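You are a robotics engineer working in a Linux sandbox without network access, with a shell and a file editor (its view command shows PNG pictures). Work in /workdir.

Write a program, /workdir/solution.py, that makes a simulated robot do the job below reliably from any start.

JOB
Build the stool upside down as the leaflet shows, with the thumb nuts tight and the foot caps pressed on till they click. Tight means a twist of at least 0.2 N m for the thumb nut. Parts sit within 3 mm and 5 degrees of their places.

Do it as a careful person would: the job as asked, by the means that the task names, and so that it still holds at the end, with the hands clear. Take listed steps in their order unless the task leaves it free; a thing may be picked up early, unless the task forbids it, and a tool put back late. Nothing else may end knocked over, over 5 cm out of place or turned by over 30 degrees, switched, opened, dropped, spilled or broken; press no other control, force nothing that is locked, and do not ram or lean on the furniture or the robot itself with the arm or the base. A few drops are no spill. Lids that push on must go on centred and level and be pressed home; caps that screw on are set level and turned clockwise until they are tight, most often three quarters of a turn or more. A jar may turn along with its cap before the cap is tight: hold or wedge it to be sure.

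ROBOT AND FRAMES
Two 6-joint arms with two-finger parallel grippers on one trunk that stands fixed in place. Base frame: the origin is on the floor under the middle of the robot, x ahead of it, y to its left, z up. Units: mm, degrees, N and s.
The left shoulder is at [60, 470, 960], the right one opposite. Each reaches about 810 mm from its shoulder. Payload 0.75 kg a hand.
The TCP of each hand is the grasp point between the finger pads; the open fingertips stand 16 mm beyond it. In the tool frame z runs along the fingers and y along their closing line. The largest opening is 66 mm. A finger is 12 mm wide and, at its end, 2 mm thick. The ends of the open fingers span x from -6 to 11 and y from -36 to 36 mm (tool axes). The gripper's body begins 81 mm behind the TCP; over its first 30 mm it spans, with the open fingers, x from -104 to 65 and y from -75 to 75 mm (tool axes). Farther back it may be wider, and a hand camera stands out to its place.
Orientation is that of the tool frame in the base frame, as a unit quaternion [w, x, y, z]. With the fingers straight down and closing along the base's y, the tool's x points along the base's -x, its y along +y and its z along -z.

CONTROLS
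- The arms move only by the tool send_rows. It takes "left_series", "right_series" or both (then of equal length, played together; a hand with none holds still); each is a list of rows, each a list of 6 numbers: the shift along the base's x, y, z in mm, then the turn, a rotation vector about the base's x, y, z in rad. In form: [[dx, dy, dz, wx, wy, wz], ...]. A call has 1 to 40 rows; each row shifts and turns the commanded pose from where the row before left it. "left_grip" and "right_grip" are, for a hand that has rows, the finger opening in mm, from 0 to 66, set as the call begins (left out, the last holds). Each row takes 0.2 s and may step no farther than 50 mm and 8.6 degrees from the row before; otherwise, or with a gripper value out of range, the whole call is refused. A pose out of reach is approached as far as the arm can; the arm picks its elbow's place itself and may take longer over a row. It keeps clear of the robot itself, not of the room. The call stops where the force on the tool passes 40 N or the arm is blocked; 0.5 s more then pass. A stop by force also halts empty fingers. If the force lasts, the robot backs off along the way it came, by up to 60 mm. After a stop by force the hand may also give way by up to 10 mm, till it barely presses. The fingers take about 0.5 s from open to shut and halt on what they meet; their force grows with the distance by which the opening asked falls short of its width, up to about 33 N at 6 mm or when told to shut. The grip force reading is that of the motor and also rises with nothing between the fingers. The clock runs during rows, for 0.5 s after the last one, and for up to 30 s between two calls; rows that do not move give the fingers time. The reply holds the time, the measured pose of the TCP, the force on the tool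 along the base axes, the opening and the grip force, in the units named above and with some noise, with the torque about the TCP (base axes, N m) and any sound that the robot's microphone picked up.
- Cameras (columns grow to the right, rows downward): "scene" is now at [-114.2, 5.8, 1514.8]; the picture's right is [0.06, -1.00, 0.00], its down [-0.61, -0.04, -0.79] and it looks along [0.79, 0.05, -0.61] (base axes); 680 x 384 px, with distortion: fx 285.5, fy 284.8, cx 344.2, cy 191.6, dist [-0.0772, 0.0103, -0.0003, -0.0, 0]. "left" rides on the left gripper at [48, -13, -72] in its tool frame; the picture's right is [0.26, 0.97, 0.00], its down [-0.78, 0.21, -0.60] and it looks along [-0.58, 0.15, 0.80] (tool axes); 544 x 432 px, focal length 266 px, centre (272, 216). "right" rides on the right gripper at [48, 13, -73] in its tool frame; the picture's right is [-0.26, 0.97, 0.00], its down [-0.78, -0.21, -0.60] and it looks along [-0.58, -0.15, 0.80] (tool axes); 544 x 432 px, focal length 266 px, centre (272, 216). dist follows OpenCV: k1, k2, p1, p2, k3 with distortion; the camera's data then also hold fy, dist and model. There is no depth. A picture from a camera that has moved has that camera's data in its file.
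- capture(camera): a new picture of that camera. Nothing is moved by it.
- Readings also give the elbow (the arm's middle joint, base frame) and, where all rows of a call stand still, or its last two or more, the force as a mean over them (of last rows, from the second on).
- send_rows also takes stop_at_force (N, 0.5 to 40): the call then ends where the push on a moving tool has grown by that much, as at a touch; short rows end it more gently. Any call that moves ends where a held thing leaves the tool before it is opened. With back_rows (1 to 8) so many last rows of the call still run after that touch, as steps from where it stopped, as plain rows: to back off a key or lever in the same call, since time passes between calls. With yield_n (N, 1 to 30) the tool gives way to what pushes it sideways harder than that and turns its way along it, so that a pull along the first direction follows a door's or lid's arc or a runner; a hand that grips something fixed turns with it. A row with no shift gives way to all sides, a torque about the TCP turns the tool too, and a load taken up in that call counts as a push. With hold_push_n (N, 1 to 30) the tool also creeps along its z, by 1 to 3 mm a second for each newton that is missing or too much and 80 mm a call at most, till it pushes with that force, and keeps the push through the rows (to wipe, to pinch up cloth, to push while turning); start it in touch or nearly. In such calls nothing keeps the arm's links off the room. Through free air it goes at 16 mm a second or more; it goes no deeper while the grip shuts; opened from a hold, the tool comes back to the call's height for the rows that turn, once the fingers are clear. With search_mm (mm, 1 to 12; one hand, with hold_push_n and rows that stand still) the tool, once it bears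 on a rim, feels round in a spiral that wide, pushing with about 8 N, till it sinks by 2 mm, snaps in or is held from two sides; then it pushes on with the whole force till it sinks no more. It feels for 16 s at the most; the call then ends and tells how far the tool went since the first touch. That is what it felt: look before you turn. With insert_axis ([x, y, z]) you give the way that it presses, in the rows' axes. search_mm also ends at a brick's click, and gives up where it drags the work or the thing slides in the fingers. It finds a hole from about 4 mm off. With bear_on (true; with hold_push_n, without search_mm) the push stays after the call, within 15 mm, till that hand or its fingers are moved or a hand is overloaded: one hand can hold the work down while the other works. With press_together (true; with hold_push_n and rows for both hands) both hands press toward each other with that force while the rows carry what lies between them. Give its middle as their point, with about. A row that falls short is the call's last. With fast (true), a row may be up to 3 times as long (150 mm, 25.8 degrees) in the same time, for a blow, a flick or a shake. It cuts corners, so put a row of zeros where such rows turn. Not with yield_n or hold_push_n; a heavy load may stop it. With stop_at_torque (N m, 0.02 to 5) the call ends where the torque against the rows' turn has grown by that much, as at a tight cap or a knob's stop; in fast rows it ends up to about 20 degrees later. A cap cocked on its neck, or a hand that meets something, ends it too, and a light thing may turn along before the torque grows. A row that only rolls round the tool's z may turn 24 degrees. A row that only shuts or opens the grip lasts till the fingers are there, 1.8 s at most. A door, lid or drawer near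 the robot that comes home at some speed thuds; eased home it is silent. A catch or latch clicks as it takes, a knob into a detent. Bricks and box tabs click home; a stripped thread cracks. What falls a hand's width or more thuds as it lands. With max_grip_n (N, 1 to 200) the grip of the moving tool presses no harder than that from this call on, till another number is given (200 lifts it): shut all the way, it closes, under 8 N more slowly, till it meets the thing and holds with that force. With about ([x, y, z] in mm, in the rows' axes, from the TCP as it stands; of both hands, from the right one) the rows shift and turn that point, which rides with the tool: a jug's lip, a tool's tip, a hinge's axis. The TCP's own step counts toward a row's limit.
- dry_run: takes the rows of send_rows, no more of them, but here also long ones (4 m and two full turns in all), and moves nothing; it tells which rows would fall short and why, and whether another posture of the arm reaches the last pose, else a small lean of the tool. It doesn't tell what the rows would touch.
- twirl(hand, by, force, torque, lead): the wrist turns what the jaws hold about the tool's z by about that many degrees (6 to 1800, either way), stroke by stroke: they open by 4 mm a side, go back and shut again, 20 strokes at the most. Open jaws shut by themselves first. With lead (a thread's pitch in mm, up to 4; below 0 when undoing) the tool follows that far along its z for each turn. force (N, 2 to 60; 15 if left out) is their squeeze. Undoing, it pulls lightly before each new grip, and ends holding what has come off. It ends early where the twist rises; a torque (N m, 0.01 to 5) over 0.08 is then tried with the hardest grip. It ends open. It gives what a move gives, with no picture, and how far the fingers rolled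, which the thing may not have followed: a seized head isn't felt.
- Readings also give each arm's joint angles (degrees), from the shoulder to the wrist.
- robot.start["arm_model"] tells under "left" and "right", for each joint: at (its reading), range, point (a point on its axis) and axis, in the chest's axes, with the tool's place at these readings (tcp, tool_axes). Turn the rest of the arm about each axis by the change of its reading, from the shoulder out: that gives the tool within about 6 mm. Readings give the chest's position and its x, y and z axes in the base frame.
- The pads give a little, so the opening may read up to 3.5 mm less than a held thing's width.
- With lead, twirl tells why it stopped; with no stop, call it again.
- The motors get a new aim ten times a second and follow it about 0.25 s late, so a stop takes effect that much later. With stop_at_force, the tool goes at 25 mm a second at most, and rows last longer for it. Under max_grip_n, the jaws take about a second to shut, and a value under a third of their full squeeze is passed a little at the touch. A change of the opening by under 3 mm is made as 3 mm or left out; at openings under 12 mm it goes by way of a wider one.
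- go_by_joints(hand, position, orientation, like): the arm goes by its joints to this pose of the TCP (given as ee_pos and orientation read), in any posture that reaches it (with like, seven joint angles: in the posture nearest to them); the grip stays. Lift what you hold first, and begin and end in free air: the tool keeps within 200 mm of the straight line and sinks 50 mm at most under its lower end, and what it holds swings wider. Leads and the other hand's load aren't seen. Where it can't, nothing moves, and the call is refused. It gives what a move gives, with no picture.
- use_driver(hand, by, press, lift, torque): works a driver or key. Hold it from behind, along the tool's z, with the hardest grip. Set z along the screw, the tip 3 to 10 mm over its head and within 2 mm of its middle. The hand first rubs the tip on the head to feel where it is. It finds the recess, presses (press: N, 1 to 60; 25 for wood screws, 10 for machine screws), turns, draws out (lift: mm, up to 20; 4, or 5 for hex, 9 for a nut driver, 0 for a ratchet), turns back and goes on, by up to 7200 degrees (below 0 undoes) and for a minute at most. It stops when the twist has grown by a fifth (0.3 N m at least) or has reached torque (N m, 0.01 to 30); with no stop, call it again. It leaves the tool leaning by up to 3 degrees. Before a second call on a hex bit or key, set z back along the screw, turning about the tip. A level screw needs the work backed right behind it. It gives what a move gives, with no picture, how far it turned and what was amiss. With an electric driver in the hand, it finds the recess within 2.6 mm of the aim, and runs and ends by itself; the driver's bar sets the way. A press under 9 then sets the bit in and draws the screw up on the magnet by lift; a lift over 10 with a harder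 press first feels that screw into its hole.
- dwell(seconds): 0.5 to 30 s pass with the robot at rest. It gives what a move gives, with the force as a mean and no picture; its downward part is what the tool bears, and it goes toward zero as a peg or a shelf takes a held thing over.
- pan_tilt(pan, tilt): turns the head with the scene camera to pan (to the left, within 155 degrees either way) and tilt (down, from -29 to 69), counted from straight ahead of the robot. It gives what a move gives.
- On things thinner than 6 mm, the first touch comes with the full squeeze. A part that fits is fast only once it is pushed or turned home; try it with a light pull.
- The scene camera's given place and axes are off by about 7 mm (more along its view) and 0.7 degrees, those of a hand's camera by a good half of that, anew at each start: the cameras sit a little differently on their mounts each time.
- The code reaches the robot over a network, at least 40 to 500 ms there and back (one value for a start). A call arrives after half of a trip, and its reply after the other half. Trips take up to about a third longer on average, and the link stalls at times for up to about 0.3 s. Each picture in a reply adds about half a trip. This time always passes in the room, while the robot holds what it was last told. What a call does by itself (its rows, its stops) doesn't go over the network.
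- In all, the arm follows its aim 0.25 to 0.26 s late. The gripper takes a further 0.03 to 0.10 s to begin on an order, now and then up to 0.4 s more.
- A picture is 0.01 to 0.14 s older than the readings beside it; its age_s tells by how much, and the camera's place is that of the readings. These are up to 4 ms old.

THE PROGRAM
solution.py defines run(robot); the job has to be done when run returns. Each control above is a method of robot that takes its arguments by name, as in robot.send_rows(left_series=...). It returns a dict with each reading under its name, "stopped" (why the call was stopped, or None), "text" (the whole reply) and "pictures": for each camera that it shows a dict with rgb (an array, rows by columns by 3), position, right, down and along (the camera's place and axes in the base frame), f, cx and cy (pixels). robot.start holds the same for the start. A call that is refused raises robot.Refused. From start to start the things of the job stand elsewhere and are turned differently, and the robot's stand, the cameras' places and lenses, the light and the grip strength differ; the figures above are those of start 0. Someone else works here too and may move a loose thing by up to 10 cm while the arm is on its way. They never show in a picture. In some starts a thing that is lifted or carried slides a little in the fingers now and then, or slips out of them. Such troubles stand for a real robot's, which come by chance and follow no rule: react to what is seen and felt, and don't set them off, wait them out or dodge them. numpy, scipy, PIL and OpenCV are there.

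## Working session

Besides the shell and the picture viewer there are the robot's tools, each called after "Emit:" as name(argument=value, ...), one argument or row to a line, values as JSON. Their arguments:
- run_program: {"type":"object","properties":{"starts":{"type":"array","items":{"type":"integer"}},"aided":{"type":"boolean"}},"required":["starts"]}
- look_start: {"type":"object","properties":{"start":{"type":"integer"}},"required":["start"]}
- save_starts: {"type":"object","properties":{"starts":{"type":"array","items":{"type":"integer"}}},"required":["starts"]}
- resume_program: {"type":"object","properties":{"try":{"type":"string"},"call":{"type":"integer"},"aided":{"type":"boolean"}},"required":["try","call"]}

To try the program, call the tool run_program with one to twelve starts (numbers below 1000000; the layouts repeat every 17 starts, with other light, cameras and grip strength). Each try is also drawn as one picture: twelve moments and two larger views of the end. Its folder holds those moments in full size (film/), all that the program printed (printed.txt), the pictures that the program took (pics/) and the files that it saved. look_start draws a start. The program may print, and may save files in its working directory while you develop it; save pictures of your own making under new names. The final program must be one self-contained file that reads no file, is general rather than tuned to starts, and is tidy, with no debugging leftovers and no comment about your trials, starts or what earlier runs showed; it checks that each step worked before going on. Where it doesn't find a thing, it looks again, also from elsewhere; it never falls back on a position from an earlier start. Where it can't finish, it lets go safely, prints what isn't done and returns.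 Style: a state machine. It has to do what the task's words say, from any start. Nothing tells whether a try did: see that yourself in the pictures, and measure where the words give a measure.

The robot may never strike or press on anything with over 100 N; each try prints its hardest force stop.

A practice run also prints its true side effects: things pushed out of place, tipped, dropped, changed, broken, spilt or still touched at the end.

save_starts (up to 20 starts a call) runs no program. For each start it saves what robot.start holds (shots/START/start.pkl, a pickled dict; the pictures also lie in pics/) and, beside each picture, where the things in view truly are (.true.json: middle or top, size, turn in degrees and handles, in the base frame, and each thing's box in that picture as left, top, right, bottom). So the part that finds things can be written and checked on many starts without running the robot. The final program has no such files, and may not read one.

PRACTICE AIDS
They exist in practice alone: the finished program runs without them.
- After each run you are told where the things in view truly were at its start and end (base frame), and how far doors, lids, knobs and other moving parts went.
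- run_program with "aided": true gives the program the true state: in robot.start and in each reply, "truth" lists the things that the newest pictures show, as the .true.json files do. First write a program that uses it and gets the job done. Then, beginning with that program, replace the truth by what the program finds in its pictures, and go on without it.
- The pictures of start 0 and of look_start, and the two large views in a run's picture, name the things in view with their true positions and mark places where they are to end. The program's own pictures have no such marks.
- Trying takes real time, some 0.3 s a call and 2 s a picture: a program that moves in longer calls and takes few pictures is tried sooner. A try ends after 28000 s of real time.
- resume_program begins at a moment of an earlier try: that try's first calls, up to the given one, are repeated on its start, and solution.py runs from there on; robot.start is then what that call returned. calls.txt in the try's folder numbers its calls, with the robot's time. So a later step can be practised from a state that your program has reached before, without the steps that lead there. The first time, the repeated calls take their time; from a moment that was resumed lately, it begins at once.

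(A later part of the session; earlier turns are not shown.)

```bash
cd /workdir; cat src/h_world.py src/f_find.py
```

```text
# ---------------------------------------------------------------- the things on the table

STOCK = {SEAT: 1, RACK: 1, LEG: 4, STRAP: 2, NUT: 4, CAP: 4, WASHER: 4}
WORK_AREA = np.array([215.0, 950, -720, 720])
RESTING, ASKEW = spread((5, 5, 0.15), 0.1, 4), spread((5, 5, 4), 5, 5)


def overlap(area, centre, reach):
    return np.clip(np.repeat(centre[:2], 2) + reach * np.array([-1, 1, -1, 1]), np.repeat(area[::2], 2), np.repeat(area[1::2], 2))


class World:
    """Keeps track of the things from picture to picture."""

    def __init__(self):
        self.belief = Belief()
        self.table = Thing(Pose(None, (0, 0, TABLE_Z)))
        self.belief.add(self.table, spread((0, 0, 3), 0))
        self.things, self.fallen, self.outline, self.grain = [], [], None, 0.0
        self.last_seen = {}

    @property
    def seat(self):
        return next(iter(self.of(SEAT)), None)

    def of(self, kind):
        return [t for t in self.things if t.kind is kind]

    def short_of(self):
        return [kind for kind, count in STOCK.items() if sum(t.kind is kind for t in self.things + self.fallen) < count]

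    def add(self, kind, place, sigmas):
        thing = Thing(place, None, kind)
        self.belief.add(thing, np.zeros(6))
        self.things.append(thing)
        self.lay(thing, place, sigmas)
        return thing

    def lay(self, thing, place, sigmas):
        bearer = self.seat if thing.kind is not SEAT and self.over_seat(place(thing.kind.middle)) else self.table
        self.belief.hand_over(thing, bearer, bearer.place.inv * place, sigmas)

    def forget(self, thing):
        self.last_seen[thing.kind] = thing.place(thing.kind.middle)
        self.things = [t for t in self.things if t is not thing and t.bearer is not thing]

    def lose(self, thing):
        self.forget(thing)
        self.miss(thing.kind)

    def miss(self, kind):
        """Notes that a thing of this kind lies somewhere about the place where one was last seen, any way up."""
        near = self.last_seen.get(kind, self.seat.place.t)
        self.fallen.append(Thing(Pose(None, (*near[:2], self.level(near) + kind.blot_height)), None, kind))

    def over_seat(self, points):
        return self.seat is not None and abs(self.seat.place.inv(points)[..., :2]).max(-1) < SEAT_HALF

    def inside_table(self, points):
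        """How far these points lie within the table's edge."""
        return -np.max(points[..., :2] @ self.outline[:, :2].T + self.outline[:, 2], -1)

    def lies_flat(self, thing):
        """Whether it lies on a surface, not on a peg."""
        return (thing.bearer is not self.table or thing.pose.t[2] < PEG_TOP / 2) and not thing.tipped

    def astray(self, thing):
        """Whether a leg or a strap has come to lie on something where it is in the way."""
        return not thing.kind.small and (thing.tipped or thing.bearer is self.seat or thing.kind is LEG and thing.pose.t[2] > 4)

    def level(self, point):
        """The height of the table or the seat below this point."""
        return self.table.place.t[2] + SEAT_TOP * self.over_seat(point)

    def ground(self, kind, point):
        """How high above the table a thing of this kind lies at this point."""
        if kind is not SEAT and self.over_seat(point):
            return SEAT_TOP
        if kind is WASHER and any(np.all(abs(t.place.inv(point)[:2]) < (100, 18)) for t in self.of(RACK)):
            return PEG_TOP
        if kind is STRAP and (len(self.of(REST)) < 2 or any(np.linalg.norm((t.place.t - point)[:2]) < 35 for t in self.of(REST))):
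            return REST_TOP
        return 0.0

    def in_view(self, picture, thing):
        """The share of the thing that nothing hides."""
        points = thing.place(thing.kind.inside)
        shown = picture.shows(picture.project(points))
        for other in self.things:
            if other is not thing:
                for part in other.shape[:4]:
                    if isinstance(part, Solid):
                        shown &= ~part.hides(other.place.inv(points), other.place.inv(picture.pose.t))
        return shown.mean()

    def study(self, picture, camera, reach):
        """Learns from a picture where the things within reach are, and which have gone or come. Returns their support."""
        near = [t for t in self.things if t.shape and np.linalg.norm(t.place.t - picture.pose.t) < reach + 150 * (t.kind is SEAT)]
        near = [t for t in near if picture.shows(picture.project(t.place(t.kind.inside)), -40).any()]
        self._take_bearings(picture, camera, near)
        support = self.belief.fit(picture, camera, near, near)
        parts = [t for t in support if t is self.seat or t.bearer is self.seat and not t.loose]
        if len(parts) > 1 and self.stool_support(support) < 0.45 and self._doubt(camera) < 1.0:
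            support.update(self._find_stool(picture, camera, parts, near))
        sure = any(s >= t.kind.least_support for t, s in support.items()) or self._doubt(camera) < 1.0
        if sure:
            anew = [t for t in near if t.loose and not t.tipped and self._review(picture, t, support.get(t))]
            anew += self._discover(picture, reach)
            support.update(self.belief.fit(picture, camera, anew, near + anew))
        if support.get(self.seat, 0) > SEAT.least_support and not any(t.bearer is self.seat for t in self.of(LEG)):
            self.grain += grain(picture, self.seat.place)
        return support

    def find_in_hand(self, picture, arm, play, support):
        """Looks for a held thing where it may have slid or swung in the fingers. Returns its support."""
        thing, grip = arm.held, arm.place * Pose(None, GRIP)
        up = max([*thing.pose.r.T, *-thing.pose.r.T], key=grip.r[2].dot)
        axes = np.array([up, unit(np.cross(Y, up)), Y])

        def moves(tries):
            return grip * Pose(turn(np.radians(tries[:, 2:] @ axes[1:]))) * Pose(None, tries[:, :2] @ axes[:2]) * grip.inv

        swing = 25 if thing.kind in (LEG, STRAP) else 12
        place = hunt(picture, [thing], moves, (-play[0], -play[1], -4, -swing), (2, play[1], 4, swing)) * thing.place
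        place, better, _ = fit_alone([picture], thing.kind, place, spread((2, 0.12, 2), 3), (), grip)
        dbg("  in hand", "%.2f -> %.2f" % (support, better), D((arm.place.inv * place).minus(thing.pose)))  #DBG
        if better < max(support + 0.15, 0.53):
            return support
        self.belief.hand_over(thing, arm, arm.place.inv * place, spread((1, 0.3, 1), 1.5), GRIP)
        return self.belief.fit(picture, arm.camera, [thing], [thing]).get(thing, 0.0)

    def stool_support(self, support):
        return max((s for t, s in support.items() if t is self.seat or t.bearer is self.seat and not t.loose), default=0.0)

    def _find_stool(self, picture, camera, parts, near):
        """Looks for the stool where it may have been dragged to. Returns the support of the things if it is found."""
        seat, before, middle = self.seat, self.seat.pose, Pose(None, self.seat.place.t)
        move = hunt(picture, parts, lambda tries: middle * Pose(about(2, tries[:, 2]), tries * (1, 1, 0)) * middle.inv, (-22, -22, -6), (22, 22, 6))
        seat.pose = self.table.place.inv * move * seat.place
        self.belief.loosen(seat, spread((1.5, 1.5, 0), 0, 0.7))
        support = self.belief.fit(picture, camera, parts, near, 0.52)
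        dbg("  stool", D(seat.pose.minus(before)), " ".join("%s %.2f" % (t.kind.name[:4], s) for t, s in support.items()))  #DBG
        if self.stool_support(support) < 0.52:
            seat.pose = before
            return {}
        return {**support, **self.belief.fit(picture, camera, [t for t in near if t not in parts], near)}

    def _doubt(self, camera):
        """By how many degrees the camera may be turned from where it is thought to look."""
        rates = camera.rates(camera.place.t, len(self.belief.cov))[3:]
        return math.degrees(np.sqrt(np.trace(rates @ self.belief.cov @ rates.T)))

    def _take_bearings(self, picture, camera, things):
        doubt, marks = self._doubt(camera), [t for t in things if t.kind in (SEAT, LEG, STRAP, RACK) and t.loose]
        if doubt > 1.8 and marks:
            found, likely = coarse_turn(picture, marks, min(2.2 * doubt, 14))
            dbg("  bearings", "%.1f" % doubt, np.degrees(found), likely)  #DBG
            if likely:
                self.belief.observe(camera.rates(camera.place.t, len(self.belief.cov))[3:], found, np.radians([1.0] * 3))
                picture.pose = camera.place

    def _review(self, picture, thing, support):
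        """Looks for a thing that the picture does not bear out. Tells whether it was found elsewhere."""
        if thing not in self.things or self.in_view(picture, thing) < (0.25 if thing.kind is SEAT else 0.6):
            return False
        others = [t for t in self.things if t is not thing and t.bearer is not thing and t.kind not in (SEAT, RACK, REST)]
        claim(picture, [t for t in others if t.kind.paint == thing.kind.paint or thing.kind.paint == "wood"])
        suits = likeness(picture, thing.kind, thing.place) / picture.shows(picture.project(thing.place(thing.kind.inside))).mean()
        claim(picture, others)
        support = support or 0.0
        fair = support >= thing.kind.least_support and (suits > 0.3 or thing.kind is SEAT)
        if fair and (support > 0.5 or thing.kind is SEAT):
            return self._sort_again(picture, thing, others)
        area = overlap(WORK_AREA, thing.place.t, 25 if fair else 130)
        for kind, place, sigmas, better in self._sightings(picture, thing.kind, area, others):
            if better > (support + 0.12) * fair and (kind is thing.kind or np.linalg.norm(place.t - thing.place.t) < 12):
                turned_by = wrap(place.yaw - thing.place.yaw, kind.period) if kind.period else 0
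                dbg("  found again", thing.kind.name, thing.place.t, "->", kind.name, place.t, "%.0f" % turned_by, support, "%.2f %.2f" % (suits, better))  #DBG
                thing.kind = kind
                self.lay(thing, Pose.flat(*place.t, thing.place.yaw + turned_by), sigmas)
                return True
        if suits < 0.25 and not fair and support < 0.5 and thing.kind is not SEAT and all(t.kind.small for t in self.fallen):
            dbg("  gone", thing.kind.name, thing.place.t, support, "%.2f" % suits)  #DBG
            self.forget(thing)
        return False

    def _sort_again(self, picture, thing, others):
        """Tells nut from cap anew when this is the clearest view of it yet."""
        clarity = self._clarity(picture, thing.place)
        if thing.kind not in (NUT, CAP) or clarity < 1.1 * thing.clarity or self.in_view(picture, thing) < 1:
            return False
        thing.clarity = clarity
        kind, place, _ = self._nut_or_cap(picture, thing.place, others)
        if kind is thing.kind and (kind is NUT or abs(wrap(place.yaw - thing.place.yaw, 90)) < 8):
            return False
        dbg("  sorted again", thing.kind.name, "->", kind.name, place.t)  #DBG
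        thing.kind = kind
        self.lay(thing, place, RESTING)
        return True

    @staticmethod
    def _clarity(picture, place):
        sight = picture.pose.t - place.t
        return picture.f * sight[2] / (sight @ sight)

    @staticmethod
    def _nut_or_cap(picture, place, others):
        screens = [(t.shape, t.place) for t in others if np.linalg.norm(t.place.t - place.t) < 250]
        nut = fit_alone([picture], NUT, place, spread((5, 5, 0), 0), screens)
        caps = [fit_alone([picture], CAP, Pose.flat(*place.t, place.yaw + yaw), spread((5, 5, 0), 0, 15), screens) for yaw in (0, 30, 60)]
        cap = max(caps, key=lambda fit: fit[2])
        dbg("  nut/cap", place.t, "clar %.2f hole %.2f nut %.2f %.2f cap %.2f %.2f" % (World._clarity(picture, place), hole_depth(picture, nut[0]), *nut[1:], *cap[1:]))  #DBG
        return (NUT, *nut[:2]) if hole_depth(picture, nut[0]) + nut[2] - cap[2] > 0.08 else (CAP, *cap[:2])

    def _sightings(self, picture, kind, area, others):
        """Things of this kind that the picture shows in the area, besides the others: kind, place, spread and support."""
        levels = {0.0, self.ground(kind, np.r_[area[::2], 0]), *(self.ground(kind, t.place.t) for t in self.things)}
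        hits = [p for level in levels for p in spot(picture, kind, area, self.table.place.t[2] + level, 0.4 if kind is SEAT else 0.55)[:12]
                if self.ground(kind, p.t) == level and self.inside_table(p(kind.middle)) > 8]
        screens = [(t.shape, t.place) for t in others]
        for place in sorted(hits, key=lambda p: -likeness(picture, kind, p)):
            if likeness(picture, kind, place) < (0.4 if kind is SEAT else 0.55):
                continue
            sort = kind
            if kind in (NUT, CAP):
                sort, place, support = self._nut_or_cap(picture, place, others)
            else:
                starts = [place * Pose.flat(*kind.middle, yaw) * Pose(None, -kind.middle) for yaw in ((0, 90, 180, 270) if kind is LEG else (0,))]
                place, support, _ = max((fit_alone([picture], kind, p, spread((5, 5, 0), 0, 8), screens) for p in starts), key=lambda fit: fit[2])
            dbg("  sighting", sort.name, place.t, "sup %.2f like %.2f shine %.2f" % (support, likeness(picture, kind, place), shine(picture, kind, place)))  #DBG
            if kind is SEAT or (support > 0.45 and self._shade_suits(picture, kind, place)):
                yield sort, place, ASKEW if kind is not SEAT and self.over_seat(place.t) else RESTING, support

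    @staticmethod
    def _shade_suits(picture, kind, place):
        return {"black": shine(picture, kind, place) < -0.15, "steel": shine(picture, kind, place) > -0.2}.get(kind.paint, True)

    def _discover(self, picture, reach):
        """Adds the things that the picture shows and that are still wanting."""
        found, area = [], overlap(WORK_AREA, picture.pose.t, reach)
        for kind in dict.fromkeys(NUT if kind is CAP else kind for kind in self.short_of()):
            if kind.small and (picture.pose.t[2] > 1300 or self.fallen):
                continue
            others = [t for t in self.things if t.kind not in (SEAT, RACK, REST)]
            claim(picture, others)
            for sort, place, sigmas, support in self._sightings(picture, kind, area, others):
                if np.linalg.norm(place.t - picture.pose.t) > reach or kind is NUT and self._taken(place.t):
                    continue
                thing = self.add(sort, place, sigmas)
                dbg("  new", sort.name, place.t, "%.0f" % place.yaw, "%.2f" % support)  #DBG
                thing.clarity = self._clarity(picture, place)
                if sort is STRAP and len(self.of(REST)) < 2:
                    self.add(REST, place.shifted(-REST_TOP * Z), np.zeros(6))
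                found.append(thing)
                others.append(thing)
                claim(picture, others)
                if kind is not NUT and kind not in self.short_of():
< truncated lines 260-269 >
...o many."""
        short = self.short_of()
        claim(picture, [t for t in self.things if t.kind is not SEAT])
        spots = [p.t for p in spot(picture, NUT, WORK_AREA, TABLE_Z, 0.5) if self.inside_table(p.t) > 8 and not self._taken(p.t)]
        doubted = [t for t in self.things if t.loose and len(self.of(t.kind)) > STOCK.get(t.kind, 9) or t.kind is RACK and WASHER in short]
        last = [self.last_seen[kind] for kind in short if kind.small and kind in self.last_seen]
        return [*last, *spots[:6] * (NUT in short or CAP in short), *(t.place.t for t in sorted(doubted, key=lambda t: t.clarity))]

    def traces(self, picture, kind):
        """Where the picture shows something that may be a fallen part of this kind."""
        claim(picture, [t for t in self.things if t.kind.paint in (kind.paint, "black", "steel")], 2)
        for box in SEAT.boxes[1:]:
            picture.cover(picture.claimed, self.seat.place(grid(*box)))
        level = self.table.place.t[2] + kind.blot_height
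        low, high = blots(picture, kind, level + 3), blots(picture, kind, level + SEAT_TOP + 5)
        points = np.vstack([low[~self.over_seat(low)], high[self.over_seat(high)]])
        return points[self.inside_table(points) > 5]

    def find_fallen(self, pictures, thing, near):
        """Works out from several pictures how a fallen part lies near this point. Tells whether it is there."""
        screens = [(t.shape, t.place) for t in self.things if np.linalg.norm(t.place.t - near) < 200 + thing.kind.radius]
        kind, floor, on_stud = thing.kind, self.table.place.t[2], False
        if kind.small:
            centre = centre_of_blot(pictures, kind, near)
            on_stud = np.linalg.norm((self.seat.place.inv(centre) - STUDS)[:, :2], axis=1).min() < 6
            kinds = [k for k in STOCK if k.small and k.paint == kind.paint and len(self.of(k)) < STOCK[k]]
            options = [(*size_up(pictures, k, centre, screens, on_stud), k) for k in kinds or [kind]]
            closeness, support, place, kind = max(options, key=lambda option: option[0])
        else:
            closeness, support, place = locate(pictures, kind, near, screens, floor)
        dbg("  sized up", kind.name, "%.2f %.2f lean %.0f" % (closeness, support, place.lean), place(kind.middle))  #DBG
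        if (support < 0.25 if on_stud else closeness < 0.2 or support < 0.42) or place(kind.hull)[:, 2].min() < floor - 4:
            return False
        for lost in [t for t in self.fallen if t.kind is kind][:1]:
            self.fallen.remove(lost)
        self.add(kind, place, spread(1.5, 4 if place.lean > 5 and kind.small else 1, 4)).clarity = np.inf
        return thing not in self.fallen

    def chart(self, picture):
        """Takes the table's outline and the leaflet's place from a picture of the whole table."""
        self.outline = table_outline(picture)
        for place in spot(picture, LEAFLET, (450, 1000, -500, 500), TABLE_Z, 0.7)[:1]:
            self.add(LEAFLET, place, np.zeros(6))


# ---------------------------------------------------------------- spotting things in a picture

def tint(picture, paint, points):
    """From 1 where the picture shows this paint at these points to -1 where it shows another; 0 where it can't tell."""
    pixels = picture.project(points)
    shade = read_at(picture.paint[paint], pixels) * (read_at(picture.claimed, pixels) == 0)
    return np.clip(3 * shade - 1, -1, 1) * picture.shows(pixels)


def claim(picture, things, margin=1):
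    """Sets aside the pixels that these things account for."""
    picture.claimed[:] = 0
    for thing in things:
        for box in thing.kind.boxes:
            picture.cover(picture.claimed, thing.place(grid(*box)), margin)


def likeness(picture, kind, pose):
    """How well the colours in the picture suit a thing at this pose, up to 1."""
    return (tint(picture, kind.paint, pose(kind.inside)).mean(-1) - tint(picture, kind.paint, pose(kind.outside)).mean(-1)) / 2


def contrast(picture, kind, near, poses, reach):
    """For each of many poses near one, how well the colour changes across the thing's outline, within so many pixels."""
    total = np.zeros(poses.t.shape[:-1])
    for paint, points, normals in Edges(picture, kind.shape, near, 2, step=5.0).rims:
        pixels = picture.project(poses(points))
        inner, outer = (read_at(picture.shade(paint, reach / 2.5), pixels + side * reach * normals / 2) for side in (-1, 1))
        total += np.sum((inner - outer) * picture.shows(pixels), -1)
    return total


def hunt(picture, things, moves, low, high):
    """Of the moves made from numbers between these bounds, the one after which the things' outlines suit the picture best."""
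    dice, found = np.random.default_rng(0), Pose()
    tries = dice.uniform(low, high, (3000, len(low)))
    for reach in (9, 6, 4, 2.5):
        moved = moves(tries)
        best = np.argsort(-sum(contrast(picture, t.kind, found * t.place, moved * t.place, reach) for t in things))[:int(8 * reach)]
        found = moved[best[0]]
        tries = np.clip(dice.normal(tries[dice.choice(best, 1500)], reach * np.subtract(high, low) / 200), low, high)
    return found


def shine(picture, kind, pose):
    """How much lighter than its surroundings a thing at this pose is, as a logarithm."""
    inside, outside = (np.median(read_at(picture.grey, picture.project(pose(points)))) for points in (kind.inside, kind.outside))
    return math.log(inside / outside)


def spot(picture, kind, area, level, least):
    """Likely poses of upright things of this kind in an area (x0, x1, y0, y1) at this height, the likeliest first."""
    probes = np.vstack([kind.inside, kind.outside])
    weights = np.r_[np.full(len(kind.inside), 0.5 / len(kind.inside)), np.full(len(kind.outside), -0.5 / len(kind.outside))]
    radius = np.linalg.norm(probes[:, :2], axis=1).max()
    step = float(np.clip(radius / 30, 2.5, 5))
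    pad = int(radius / step) + 1
    xs, ys = (np.arange(low - pad * step, high + pad * step, step) for low, high in np.reshape(area, (2, 2)))
    floor = np.stack(np.meshgrid(xs, ys, [level], indexing="ij"), -1)[:, :, 0]
    layers = {z: tint(picture, kind.paint, floor + z * Z).astype(np.float32) for z in np.unique(probes[:, 2])}
    rows, columns = len(xs) - 2 * pad, len(ys) - 2 * pad
    yaws = np.arange(0, kind.period, math.degrees(2 * step / radius)) if radius > 40 else np.zeros(1)
    best, best_yaw = np.full((2, rows, columns), -1, np.float32)
    for yaw in yaws:
        places = np.round(probes @ about(2, yaw).T[:, :2] / step).astype(int) + pad
        total = np.zeros((rows, columns), np.float32)
        for (i, j), z, weight in zip(places, probes[:, 2], weights.tolist()):
            total += weight * layers[z][i:i + rows, j:j + columns]
        best_yaw[total > best] = yaw
        best = np.maximum(best, total)
    found = []
    apart = 1.4 * np.min(np.ptp(kind.corners, axis=0)[:2]) / 2 + 4
    for i, j in sorted(np.argwhere((best == ndimage.maximum_filter(best, 5)) & (best > least)), key=lambda k: -best[tuple(k)]):
        pose = Pose.flat(*floor[i + pad, j + pad], best_yaw[i, j])
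        if all(np.linalg.norm(pose.t - other.t) > apart for other in found):
            found.append(pose)
    return found


def fit_alone(pictures, kind, pose, sigmas, screens=(), pivot=None):
    """Fits one shape, free by so much in the pivot's frame, to pictures whose cameras are known.
    Returns its pose, its support, and how close the fit is."""
    start, pivot = pose, pivot or Pose(None, pose.t)
    root = np.linalg.inv(carried(pivot.r, pose.t - pivot.t) * np.maximum(sigmas, 1e-5))
    prior = root.T @ root
    for reach in (5, 3, 2, 2):
        found = [(Edges(picture, kind.shape, pose, reach, screens, 2.0), picture) for picture in pictures]
        found = [(edges, picture) for edges, picture in found if edges.expected >= 12 and len(edges.points) >= 5]
        if not found:
            return pose, 0.0, 0.0
        for scale in (0.5, 0.3):
            normal, pull = map(sum, zip(*(edges.equations(picture, pose, reach * scale) for edges, picture in found)))
            pose = pose.nudged(-np.linalg.solve(normal + prior, pull + prior @ pose.minus(start)))
    return pose, *np.mean([(edges.support(picture, pose), edges.closeness(picture, pose)) for edges, picture in found], 0)


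def blots(picture, kind, level):
    """The middles, at this height, of the unclaimed patches of a thing's paint that are not too large or small for it."""
    mask = (picture.paint[kind.paint] > 0.45) & (picture.claimed == 0) & (picture.blocked == 0)
    _, _, stats, pixels = cv2.connectedComponentsWithStats(cv2.morphologyEx(mask.astype(np.uint8), cv2.MORPH_OPEN, np.ones((2, 2))))
    points = picture.on_level(pixels[1:], level)
    scale = picture.pose.inv(points)[:, 2] / picture.f
    areas, spans = stats[1:, cv2.CC_STAT_AREA] * scale ** 2, stats[1:, 2:4].max(1) * scale
    if kind.small:
        return points[(areas > (25 if kind is WASHER else 130)) & (spans > 11) & (spans < 75)]
    return points[(areas > 600) & (spans > 35) & (spans < 330)]


def unclaimed(picture, kind, near, blur):
    """Where the picture shows the thing's paint and nothing accounts for it, blurred by so many mm at this point."""
    paint = picture.paint[kind.paint] * (picture.claimed == 0) * (picture.blocked == 0)
    return cv2.GaussianBlur(paint.astype(np.float32), (0, 0), picture.f * blur / np.linalg.norm(near - picture.pose.t))


def centre_of_blot(pictures, kind, near):
    """The point near this one at which all the pictures show an unclaimed patch of the thing's paint."""
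    points, score = near + grid(range(-24, 25, 2), range(-24, 25, 2), range(-20, 31, 2)), 0
    for picture in pictures:
        inner, outer = (unclaimed(picture, kind, near, share * kind.radius) for share in (0.4, 1.1))
        score += read_at(inner - outer, picture.project(points))
    return points[np.argmax(score)]


def size_up(pictures, kind, centre, screens, upright):
    """The way in which a small thing most likely lies about this point: how close it fits, its support and its pose."""
    found = []
    for stances in kind.stances[:1 if upright else None]:
        tries = []
        for stance in stances:
            place = Pose(stance, centre) * Pose(None, -kind.middle)
            moved = place.shifted(grid(range(-4, 5, 2), range(-4, 5, 2), range(-8, 7, 2)))
            score = sum(contrast(picture, kind, place, moved, 4) for picture in pictures)
            tries.append((score.max(), Pose(stance, moved.t[np.argmax(score)])))
        for _, place in sorted(tries, key=lambda option: -option[0])[:12]:
            fits = [fit_alone([picture], kind, place, spread(1.2, 0, 5), screens, Pose(None, place(kind.middle))) for picture in pictures]
            place = place.nudged(np.mean([fit[0].minus(place) for fit in fits], 0) * (1, 1, 1, 0, 0, 1))
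            unusual = round(place.lean) % 90 > 0
            found.append((np.mean([fit[2] for fit in fits]) - 0.02 * unusual, np.mean([fit[1] for fit in fits]), place))
    size_up.all = sorted(found, key=lambda option: -option[0])  #DBG
    return max(found, key=lambda option: option[0])


def locate(pictures, kind, near, screens, floor):
    """The way in which a large thing most likely lies near this point: how close it fits, its support and its pose."""
    dice, beads = np.random.default_rng(0), thing_beads(kind, Pose())
    headings, spins = dice.uniform(0, 360, (2, 1, 12000))
    r = about(2, headings) @ about(1, (115 if kind is LEG else 45) * dice.random(12000) ** 2) @ about(2, spins)
    centre = beads[:, 3] @ beads[:, :3] / beads[:, 3].sum()
    t = np.r_[near[:2], floor] + dice.normal(0, (30, 30, 20), r.shape[:-1])
    for stage, blur in enumerate(np.geomspace(16, 2.5, 14)):
        t[..., 2] = np.maximum(t[..., 2], floor - ((kind.corners - centre) @ r[..., 2, :, None]).min((-2, -1)))
        points = Pose(r, t)(beads[:, :3] - centre)
        score = sum(np.sqrt(read_at(unclaimed(p, kind, near, blur), p.project(points))) for p in pictures) @ beads[:, 3]
        if stage:
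            rows = np.argsort(-score.max(1))[:60 - 4 * stage]
            best = rows, score[rows].argmax(1)
        else:
            best = 0, np.argsort(-score[0])[:60]
        r, t = r[best], t[best]
        places, steps = Pose(r, t) * Pose(None, -centre), dice.normal(0, 0.6 * blur, (len(t), 80, 6)) * np.linspace(0, 1.5, 80)[:, None]
        r, t = turn(steps[..., 3:].reshape(-1, 3) / 60).reshape(len(t), -1, 3, 3) @ r[:, None], t[:, None] + steps[..., :3]
    starts = [places[k] for k in range(len(t))] + [places[k].levelled(centre) for k in range(2)]
    fits = [fit_alone(pictures, kind, place, spread(6, 8), screens, Pose(None, place(centre))) for place in starts]
    locate.all = fits  #DBG
    return max(fits, key=lambda fit: fit[2])[::-1]


def hole_depth(picture, pose):
    """How much darker the middle of a nut's top is than the face around it."""
    ring, middle = (read_at(picture.paint["dark"], picture.project(pose(along(circle(r), NUT_TOP, 12)))) for r in (8, 1.2))
    return np.percentile(middle, 70) - np.percentile(ring, 75)


def coarse_turn(picture, things, reach):
    """The turn of the camera, of so many degrees at most, after which the colours suit these things best; and if they do."""
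    best = np.zeros(3)
    for step in (reach / 5, reach / 20):
        turns = best + np.radians(step) * grid(*[range(-5, 6)] * 3)
        moved = Pose(turn(turns).swapaxes(-1, -2), picture.pose.t) * Pose(None, -picture.pose.t)
        score = sum(likeness(picture, t.kind, moved * t.place) * len(t.kind.inside) for t in things)
        best = turns[np.argmax(score - 150 * np.sum(turns ** 2, 1))]
    return best, score.max() > 30


def table_outline(picture):
    """The lines that bound the green table top, each as its outward normal and offset."""
    green = ((picture.paint["green"] > 0.5) & ~picture.bluish & (picture.grey > 0.3 * picture.level)).astype(np.uint8)
    _, labels, stats, _ = cv2.connectedComponentsWithStats(cv2.morphologyEx(green, cv2.MORPH_OPEN, np.ones((5, 5))))
    areas = stats[1:, cv2.CC_STAT_AREA]
    pixels = np.argwhere(np.isin(labels, 1 + np.flatnonzero(areas > 0.3 * areas.max())))[:, ::-1]
    hull = cv2.convexHull(pixels.astype(np.int32))[:, 0]
    return spatial.ConvexHull(picture.on_level(hull, TABLE_Z)[:, :2]).equations


def grain(picture, seat):
    """Above zero where the wood's grain runs along the seat's x, below where it runs along its y."""
    marks = np.arange(-120.0, 121, 3)
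    pixels = picture.project(seat(grid(marks, marks, [SEAT_TOP]))).reshape(len(marks), -1, 2)
    shade = cv2.GaussianBlur(read_at(picture.paint["dark"], pixels), (0, 0), 0.8)
    shown = ndimage.binary_erosion(picture.shows(pixels), iterations=3)
    if shown.sum() < 1000:
        return 0.0
    along_x, along_y = (np.median(abs(slope[shown])) for slope in np.gradient(shade))
    return np.log(along_y / along_x) * shown.mean()
```

```bash
cd /workdir; sed -n 298,329p src/l_job.py; echo ......; sed -n 258,272p src/h_world.py; cat src/j_cell.py
```

```text
        self.belief.hand_over(thing, seat, seat.place.inv * joint.place.shifted(NUT_TRAVEL * Z * (thing.kind is NUT)),
                              spread((0.8, 0.8, 2.5), 1.5))
        self._withdraw(arm, HANDLING[thing.kind])
        return State.CHECK

    def check(self):
        move, seat = self.move, self.world.seat
        thing, eyes = move.thing, [move.arm.camera.place.t]
        if thing.kind is CAP and move.slot.fast:
            move.slot.thing = thing
            self.belief.loosen(thing, SEATED, kept=0.0)
            self.cell.look(move.arm)
            return State.CHOOSE
        support = self.cell.look(move.arm).get(thing, 0)
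        dbg("CHECK", thing.kind.name, "%.2f" % support, D(thing.place.minus(move.goal)))  #DBG
        while (support < 0.45 or not move.slot.holds(thing, seat)) and len(eyes) < 3:
            self.belief.loosen(thing, spread((1, 1, 3), 2))
            if self._look_at(thing.place(thing.kind.middle * (1, 1, 0)), eyes):
                support = self.cell.support.get(thing, 0)
            dbg("CHECK again", thing.kind.name, "%.2f" % support, D(thing.place.minus(move.goal)))  #DBG
        thing.loose = True
        if support >= 0.35 and move.slot.holds(thing, seat):
            return State.CHOOSE
        if support < 0.35 or thing.kind.small:
            self.world.lose(thing)
        raise Upset("the %s does not sit right" % thing.kind.name)

    def tighten(self):
        """Turns the nut clockwise, stroke by stroke, till it is down and bears the twist."""
        cell, slot, seat = self.cell, self.slot, self.world.seat
        nut, handling = slot.thing, HANDLING[NUT]
        arm, middle, angle = self.planner.strokes(nut)
......
                claim(picture, others)
                if kind is not NUT and kind not in self.short_of():
                    break
        return found

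    def _taken(self, point):
        """Whether one of the larger things on the table stands at this point."""
        return any(np.all(abs(t.place.inv(point) - t.kind.middle)[:2] < (t.kind.corners.max(0) - t.kind.middle)[:2] + 6)
                   for t in self.things if t.kind in (REST, RACK, STRAP, LEG))

    def hints(self, picture):
        """Where to look for what is wanting: at its last place, at dark spots in the head's picture, at things of which there are too many."""
        short = self.short_of()
        claim(picture, [t for t in self.things if t.kind is not SEAT])
        spots = [p.t for p in spot(picture, NUT, WORK_AREA, TABLE_Z, 0.5) if self.inside_table(p.t) > 8 and not self._taken(p.t)]


# ---------------------------------------------------------------- moving and looking

FINE = spread((0.4, 0.4, 1.5), 0.8)
CREEP = np.r_[0.4, 0.1, 0.4, np.radians([0.3, 1, 0.3])]


class Cell:
    """The robot, its moves and its pictures."""

    def __init__(self, robot):
        self.robot, self.world = robot, World()
        self.belief = self.world.belief
        self.arms = [Arm(name, robot.start, self.belief) for name in SIDES]
        self.head, self.heard, self.picture, self.support = None, "", None, {}

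    def take_in(self, reply):
        for arm in self.arms:
            arm.read(reply)
        self.heard += "".join(line for line in reply["text"].splitlines() if line.startswith("heard"))
        return reply

    def heard_click(self):
        return "snap" in self.heard or "click" in self.heard

    def aim_anew(self, arm, q=None):
        """Sets the arm's command outright, by default so that it rests where it is."""
        q = arm.q if q is None else q
        arm.aim = q - arm.band(q)[0]
        tool = Links(arm.shoulder, arm.aim).tool
        x, y, z, w = Rotation.from_matrix(tool.r).as_quat().tolist()
        self.take_in(self.robot.go_by_joints(hand=arm.name, position=tool.t.tolist(), orientation=[w, x, y, z],
                                             like=np.insert(arm.aim * arm.signs, 2, 0).tolist()))

    def play(self, arm, rows, grip=None, **options):
        """Sends rows to one arm and returns the reply."""
        if grip is not None:
            options[arm.name + "_grip"] = float(np.clip(grip, 0, 66))
        for first in range(0, len(rows), 40):
            reply = self.take_in(self.robot.send_rows(**{arm.name + "_series": rows[first:first + 40]}, **options))
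            if reply["stopped"] or "out of reach" in reply["text"]:
                reply["stopped"] = reply["stopped"] or "out of reach"
                self.aim_anew(arm)
                break
        return reply

    def send(self, arm, aims, grip=None):
        """Leads the command through these aims."""
        stopped = self.play(arm, arm.rows(aims), grip)["stopped"]
        if stopped and "blocked" in stopped and arm.load > 3 and not arm.sliding and arm.burden(arm.q) > arm.strength - 0.8:
            arm.strength = min(arm.strength, arm.burden(arm.q) - 0.3)
        if stopped:
            raise Upset(stopped)

    def follow(self, arm, path, grip=None, free=True):
        """Takes the joints through these angles, one set for each row."""
        path = arm.within_strength(path)
        if past_ends(np.array(path), -1).any():
            raise Upset("out of reach")
        aims = arm.aims_along(path)
        before = ([arm.q] + path)[max(len(path) - 3, 0)]
        arm.ripple[:], arm.parked = 0, False
        self.send(arm, aims + aims[-1:], grip)
        dbg("  follow", arm.name[0], len(path), "miss", arm.q - path[-1], "F", arm.force)  #DBG
        if free and abs(arm.q - path[-1]).max() > 4:
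            self.aim_anew(arm)
            raise Upset("the arm was held up")
        if free:
            arm.learn(before + arm.q - path[-1] if len(path) > 1 else before, 0.25)

    def nudge(self, arm, shift, free=True):
        """Shifts the command without turning it, which the motors follow more finely."""
        before = arm.q
        aim = solve_joints(arm.shoulder, Links(arm.shoulder, arm.aim).tool.shifted(shift), arm.aim)
        if np.isnan(aim).any():
            raise Upset("out of reach")
        self.send(arm, [aim, aim])
        if free:
            arm.learn(before, 0.0)

    def line(self, arm, goal, step=20.0, grip=None, free=True):
        """Moves the tool straight to this pose, easing in at the end."""
        start, q, path = arm.place, arm.q, []
        twist = goal.minus(start)
        count = int(1.5 * max(np.linalg.norm(twist[:3]) / step, np.linalg.norm(twist[3:]) * 250 / step)) + 1
        for share in np.sin(np.arange(1, count + 1) / count * np.pi / 2):
            q = arm.joints_for(start.nudged(twist * share), q)
            path.append(q)
        self.follow(arm, path, grip, free)

    def slide(self, arm, goal):
        """Slides what the arm holds, a little at a time, over the table, which bears the weight that the shoulder cannot."""
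        start, twist = arm.held.place, goal.minus(arm.held.place)
        count, arm.sliding = int(max(np.linalg.norm(twist[:3]) / 35, np.linalg.norm(twist[3:]) / 0.3)) + 1, True
        try:
            for step in range(1, count + 1):
                self.line(arm, start.nudged(twist * step / count).shifted(Z) * arm.held.pose.inv, 9, free=False)
                self.look(arm)
        finally:
            arm.sliding = False

    def travel(self, arm, goal, grip=None):
        """Takes the tool to this pose round whatever is in the way, with the other arm parked."""
        for other in self.arms:
            if other is not arm:
                self.park(other)
        self._go(arm, goal, grip)

    def park(self, arm):
        if not arm.parked:
            self._go(arm, Pose(about(2, 20 * arm.side) @ DOWN, (300, 600 * arm.side, 1060)))
            arm.parked = True

    def _go(self, arm, goal, grip=None):
        held, beads = arm.held, hand_beads(arm, max(arm.width, grip or 0))
        upright = held.pose.r[:, 2] if held and held.kind is LEG and held.place.lean < 15 else None
        if held:
            beads = np.vstack([beads, thing_beads(held.kind, held.pose)])
        route = Route(self.world, arm, arm.joints_for(goal, None), beads, upright)
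        dbg("  route", arm.name[0], "to", goal.t, "q", route.q[-1].round(), "length %.0f least gap %.1f" % (route.steps.sum(), route.gaps.min()))  #DBG
        if route.gaps.min() < min(route.gaps[0], route.gaps[-1], 2) - 1:
            raise Upset("no free way")
        self.follow(arm, route.path(32 if upright is not None else 48), grip)

    def steer(self, arm, frame, move, tolerance, free=True):
        """Makes a small move with a frame on the tool."""
        now = arm.place * frame
        shift, expected = arm.shift_for(now.t, move, tolerance)
        if not free or abs((expected - move) / tolerance).max() < 0.85:
            self.nudge(arm, shift, free)
            dbg("  nudge", D(move), "by", shift, "exp", D(expected), "got", D((arm.place * frame).minus(now)))  #DBG
        else:
            rates = arm.true_links(arm.q)[0].rates(now.t) / tolerance[:, None]
            turns = np.linalg.solve(rates.T @ rates + 0.5 * np.eye(6), rates.T @ (move / tolerance))
            if turns[1] < 0 and arm.pinned(arm.q):
                rates[:, 1] = 0
                turns = np.linalg.solve(rates.T @ rates + 0.5 * np.eye(6), rates.T @ (move / tolerance))
            self.follow(arm, [arm.q + turns])
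            dbg("  joints", D(move), "got", D((arm.place * frame).minus(now)))  #DBG

    def settle(self, arm, frame, goal, tolerance, tries=5):
        """Brings a frame on the tool to its goal. Returns the miss, in tolerances."""
        for _ in range(tries):
            miss = goal.minus(arm.place * frame)
            if np.all(abs(miss) < tolerance):
                break
            self.steer(arm, frame, miss, tolerance)
        return abs(goal.minus(arm.place * frame) / tolerance).max()

    def feel_in(self, arm, frame, goal, depth):
        """Sinks the mouth of a hole over what is to go into it, whose top is at the goal. Tells whether it seems to be in."""
        touches = 0
        for _ in range(16):
            now = arm.place * frame
            move = np.r_[goal.t - now.t, 0, 0, 0]
            height, aside, pent = -move[2], np.linalg.norm(move[:2]), arm.pent_up(now.t)[2]
            dbg("  feel", D(now.minus(goal)), "pent", arm.pent_up(now.t))  #DBG
            touches += height < 0.3 or pent < -1.5 and height < 2
            if height < -depth or touches > 5:
                break
            if pent < -1.5 and height < 1.2 or pent < -4:
                move[2] = min(-3 - pent, 0)
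            elif aside > (0.6 if height > 0.3 else 1.4):
                move[2] = -max(0.4 * (height - 1), 0.3)
            else:
                move[2] = -height - 4
            self.steer(arm, frame, move, FINE, free=False)
        return height < -depth

    def search_in(self, arm, force):
        """Lets the arm feel round for the way in, and press down with this force. Tells whether it found it."""
        stopped = self.play(arm, [[0.0] * 6] * 3, hold_push_n=force, search_mm=4, insert_axis=[0, 0, -1])["stopped"]
        if not stopped:
            self.aim_anew(arm)
        return bool(stopped)

    def lower(self, arm, frame, goal, press=0.0):
        """Lowers a frame on the tool to its goal, or till so much of the way is pent up, or till it sinks no more."""
        heights = [np.inf] * 5
        for _ in range(14):
            now = arm.place * frame
            move = np.r_[goal.t - now.t, 0, 0, 0]
            height, pent = -move[2], -arm.pent_up(now.t)[2]
            dbg("  lower", D(now.minus(goal)), "pent", arm.pent_up(now.t), "F", arm.force)  #DBG
            stalled = heights[-3 if height < 2.5 else -5] - height < 0.6
            if stalled or pent > (press if height < 1.5 else press + 5) or height < (-2.5 if press else 0.8):
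                break
            heights.append(height)
            move[2] = -np.clip(max(height, 0) + 1.3 * press - pent, 1.5, 7)
            self.steer(arm, frame, move, FINE, free=False)

    def push(self, arm, point, force):
        """Presses straight down with a point of the tool, from where the arm stands."""
        arm.load, arm.load_at = -force, point
        middle, slack = arm.band(arm.q)
        arm.load = 0.0
        aim = arm.q - middle + slack * (0, 0.5, 0, 0, 0, 0)
        self.send(arm, [arm.aim + (aim - arm.aim) * share for share in (0.4, 0.7, 1, 1)])

    def grip(self, arm, width):
        self.send(arm, [arm.aim] * 3, width)

    def look(self, arm, reach=400.0):
        """Takes a picture with the hand's camera and learns from it. Returns the support of the things in it."""
        picture = arm.develop(self.robot.capture(camera=arm.name)["pictures"][arm.name])
        before = arm.place, arm.held and arm.held.pose  #DBG
        if arm.held:
            self.belief.loosen(arm.held, CREEP, GRIP)
        support = self.world.study(picture, arm.camera, reach)
        if support.get(arm.held, 1) < 0.55:
            support[arm.held] = self.world.find_in_hand(picture, arm, HANDLING[arm.held.kind].play, support[arm.held])
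        dbg("  look", arm.name[0], D(arm.place.minus(before[0])), " ".join("%s %.2f" % (t.kind.name[:4], s) for t, s in support.items()), *(("| held", support.get(arm.held), D(arm.held.pose.minus(before[1]))) if arm.held else ()))  #DBG
        dbg_look(self, picture, list(support), support)  #DBG
        self.picture, self.support = picture, support
        return support

    def overlook(self):
        """Takes a picture of the whole table with the head's camera and learns from it."""
        if self.head is None:
            self.take_in(self.robot.pan_tilt(pan=0, tilt=52))
        picture = Picture(self.robot.capture(camera="scene")["pictures"]["scene"])
        if self.head is None:
            self.head = Thing(picture.given)
            self.belief.add(self.head, spread(5, 0.5))
            self.world.chart(picture)
        picture.pose = self.head.place
        for arm in self.arms:
            links = arm.true_links(arm.q)[0]
            block = grid(*[(-1, 1)] * 3)
            for ends, radius in (((links.shoulder, links.elbow), 55), ((links.elbow, links.wrist), 45)):
                picture.cover(picture.blocked, np.vstack([end + radius * block for end in ends]))
            picture.cover(picture.blocked, arm.place(np.vstack([grid((-104, 65), (-75, 75), (-200, -80)), grid([3], (-40, 40), [16])])))
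        support = self.world.study(picture, self.head, 1500)
        dbg("  overlook", " ".join("%s %.2f" % (t.kind.name[:4], s) for t, s in support.items()))  #DBG
        dbg_look(self, picture, list(support), support)  #DBG
        return picture
```

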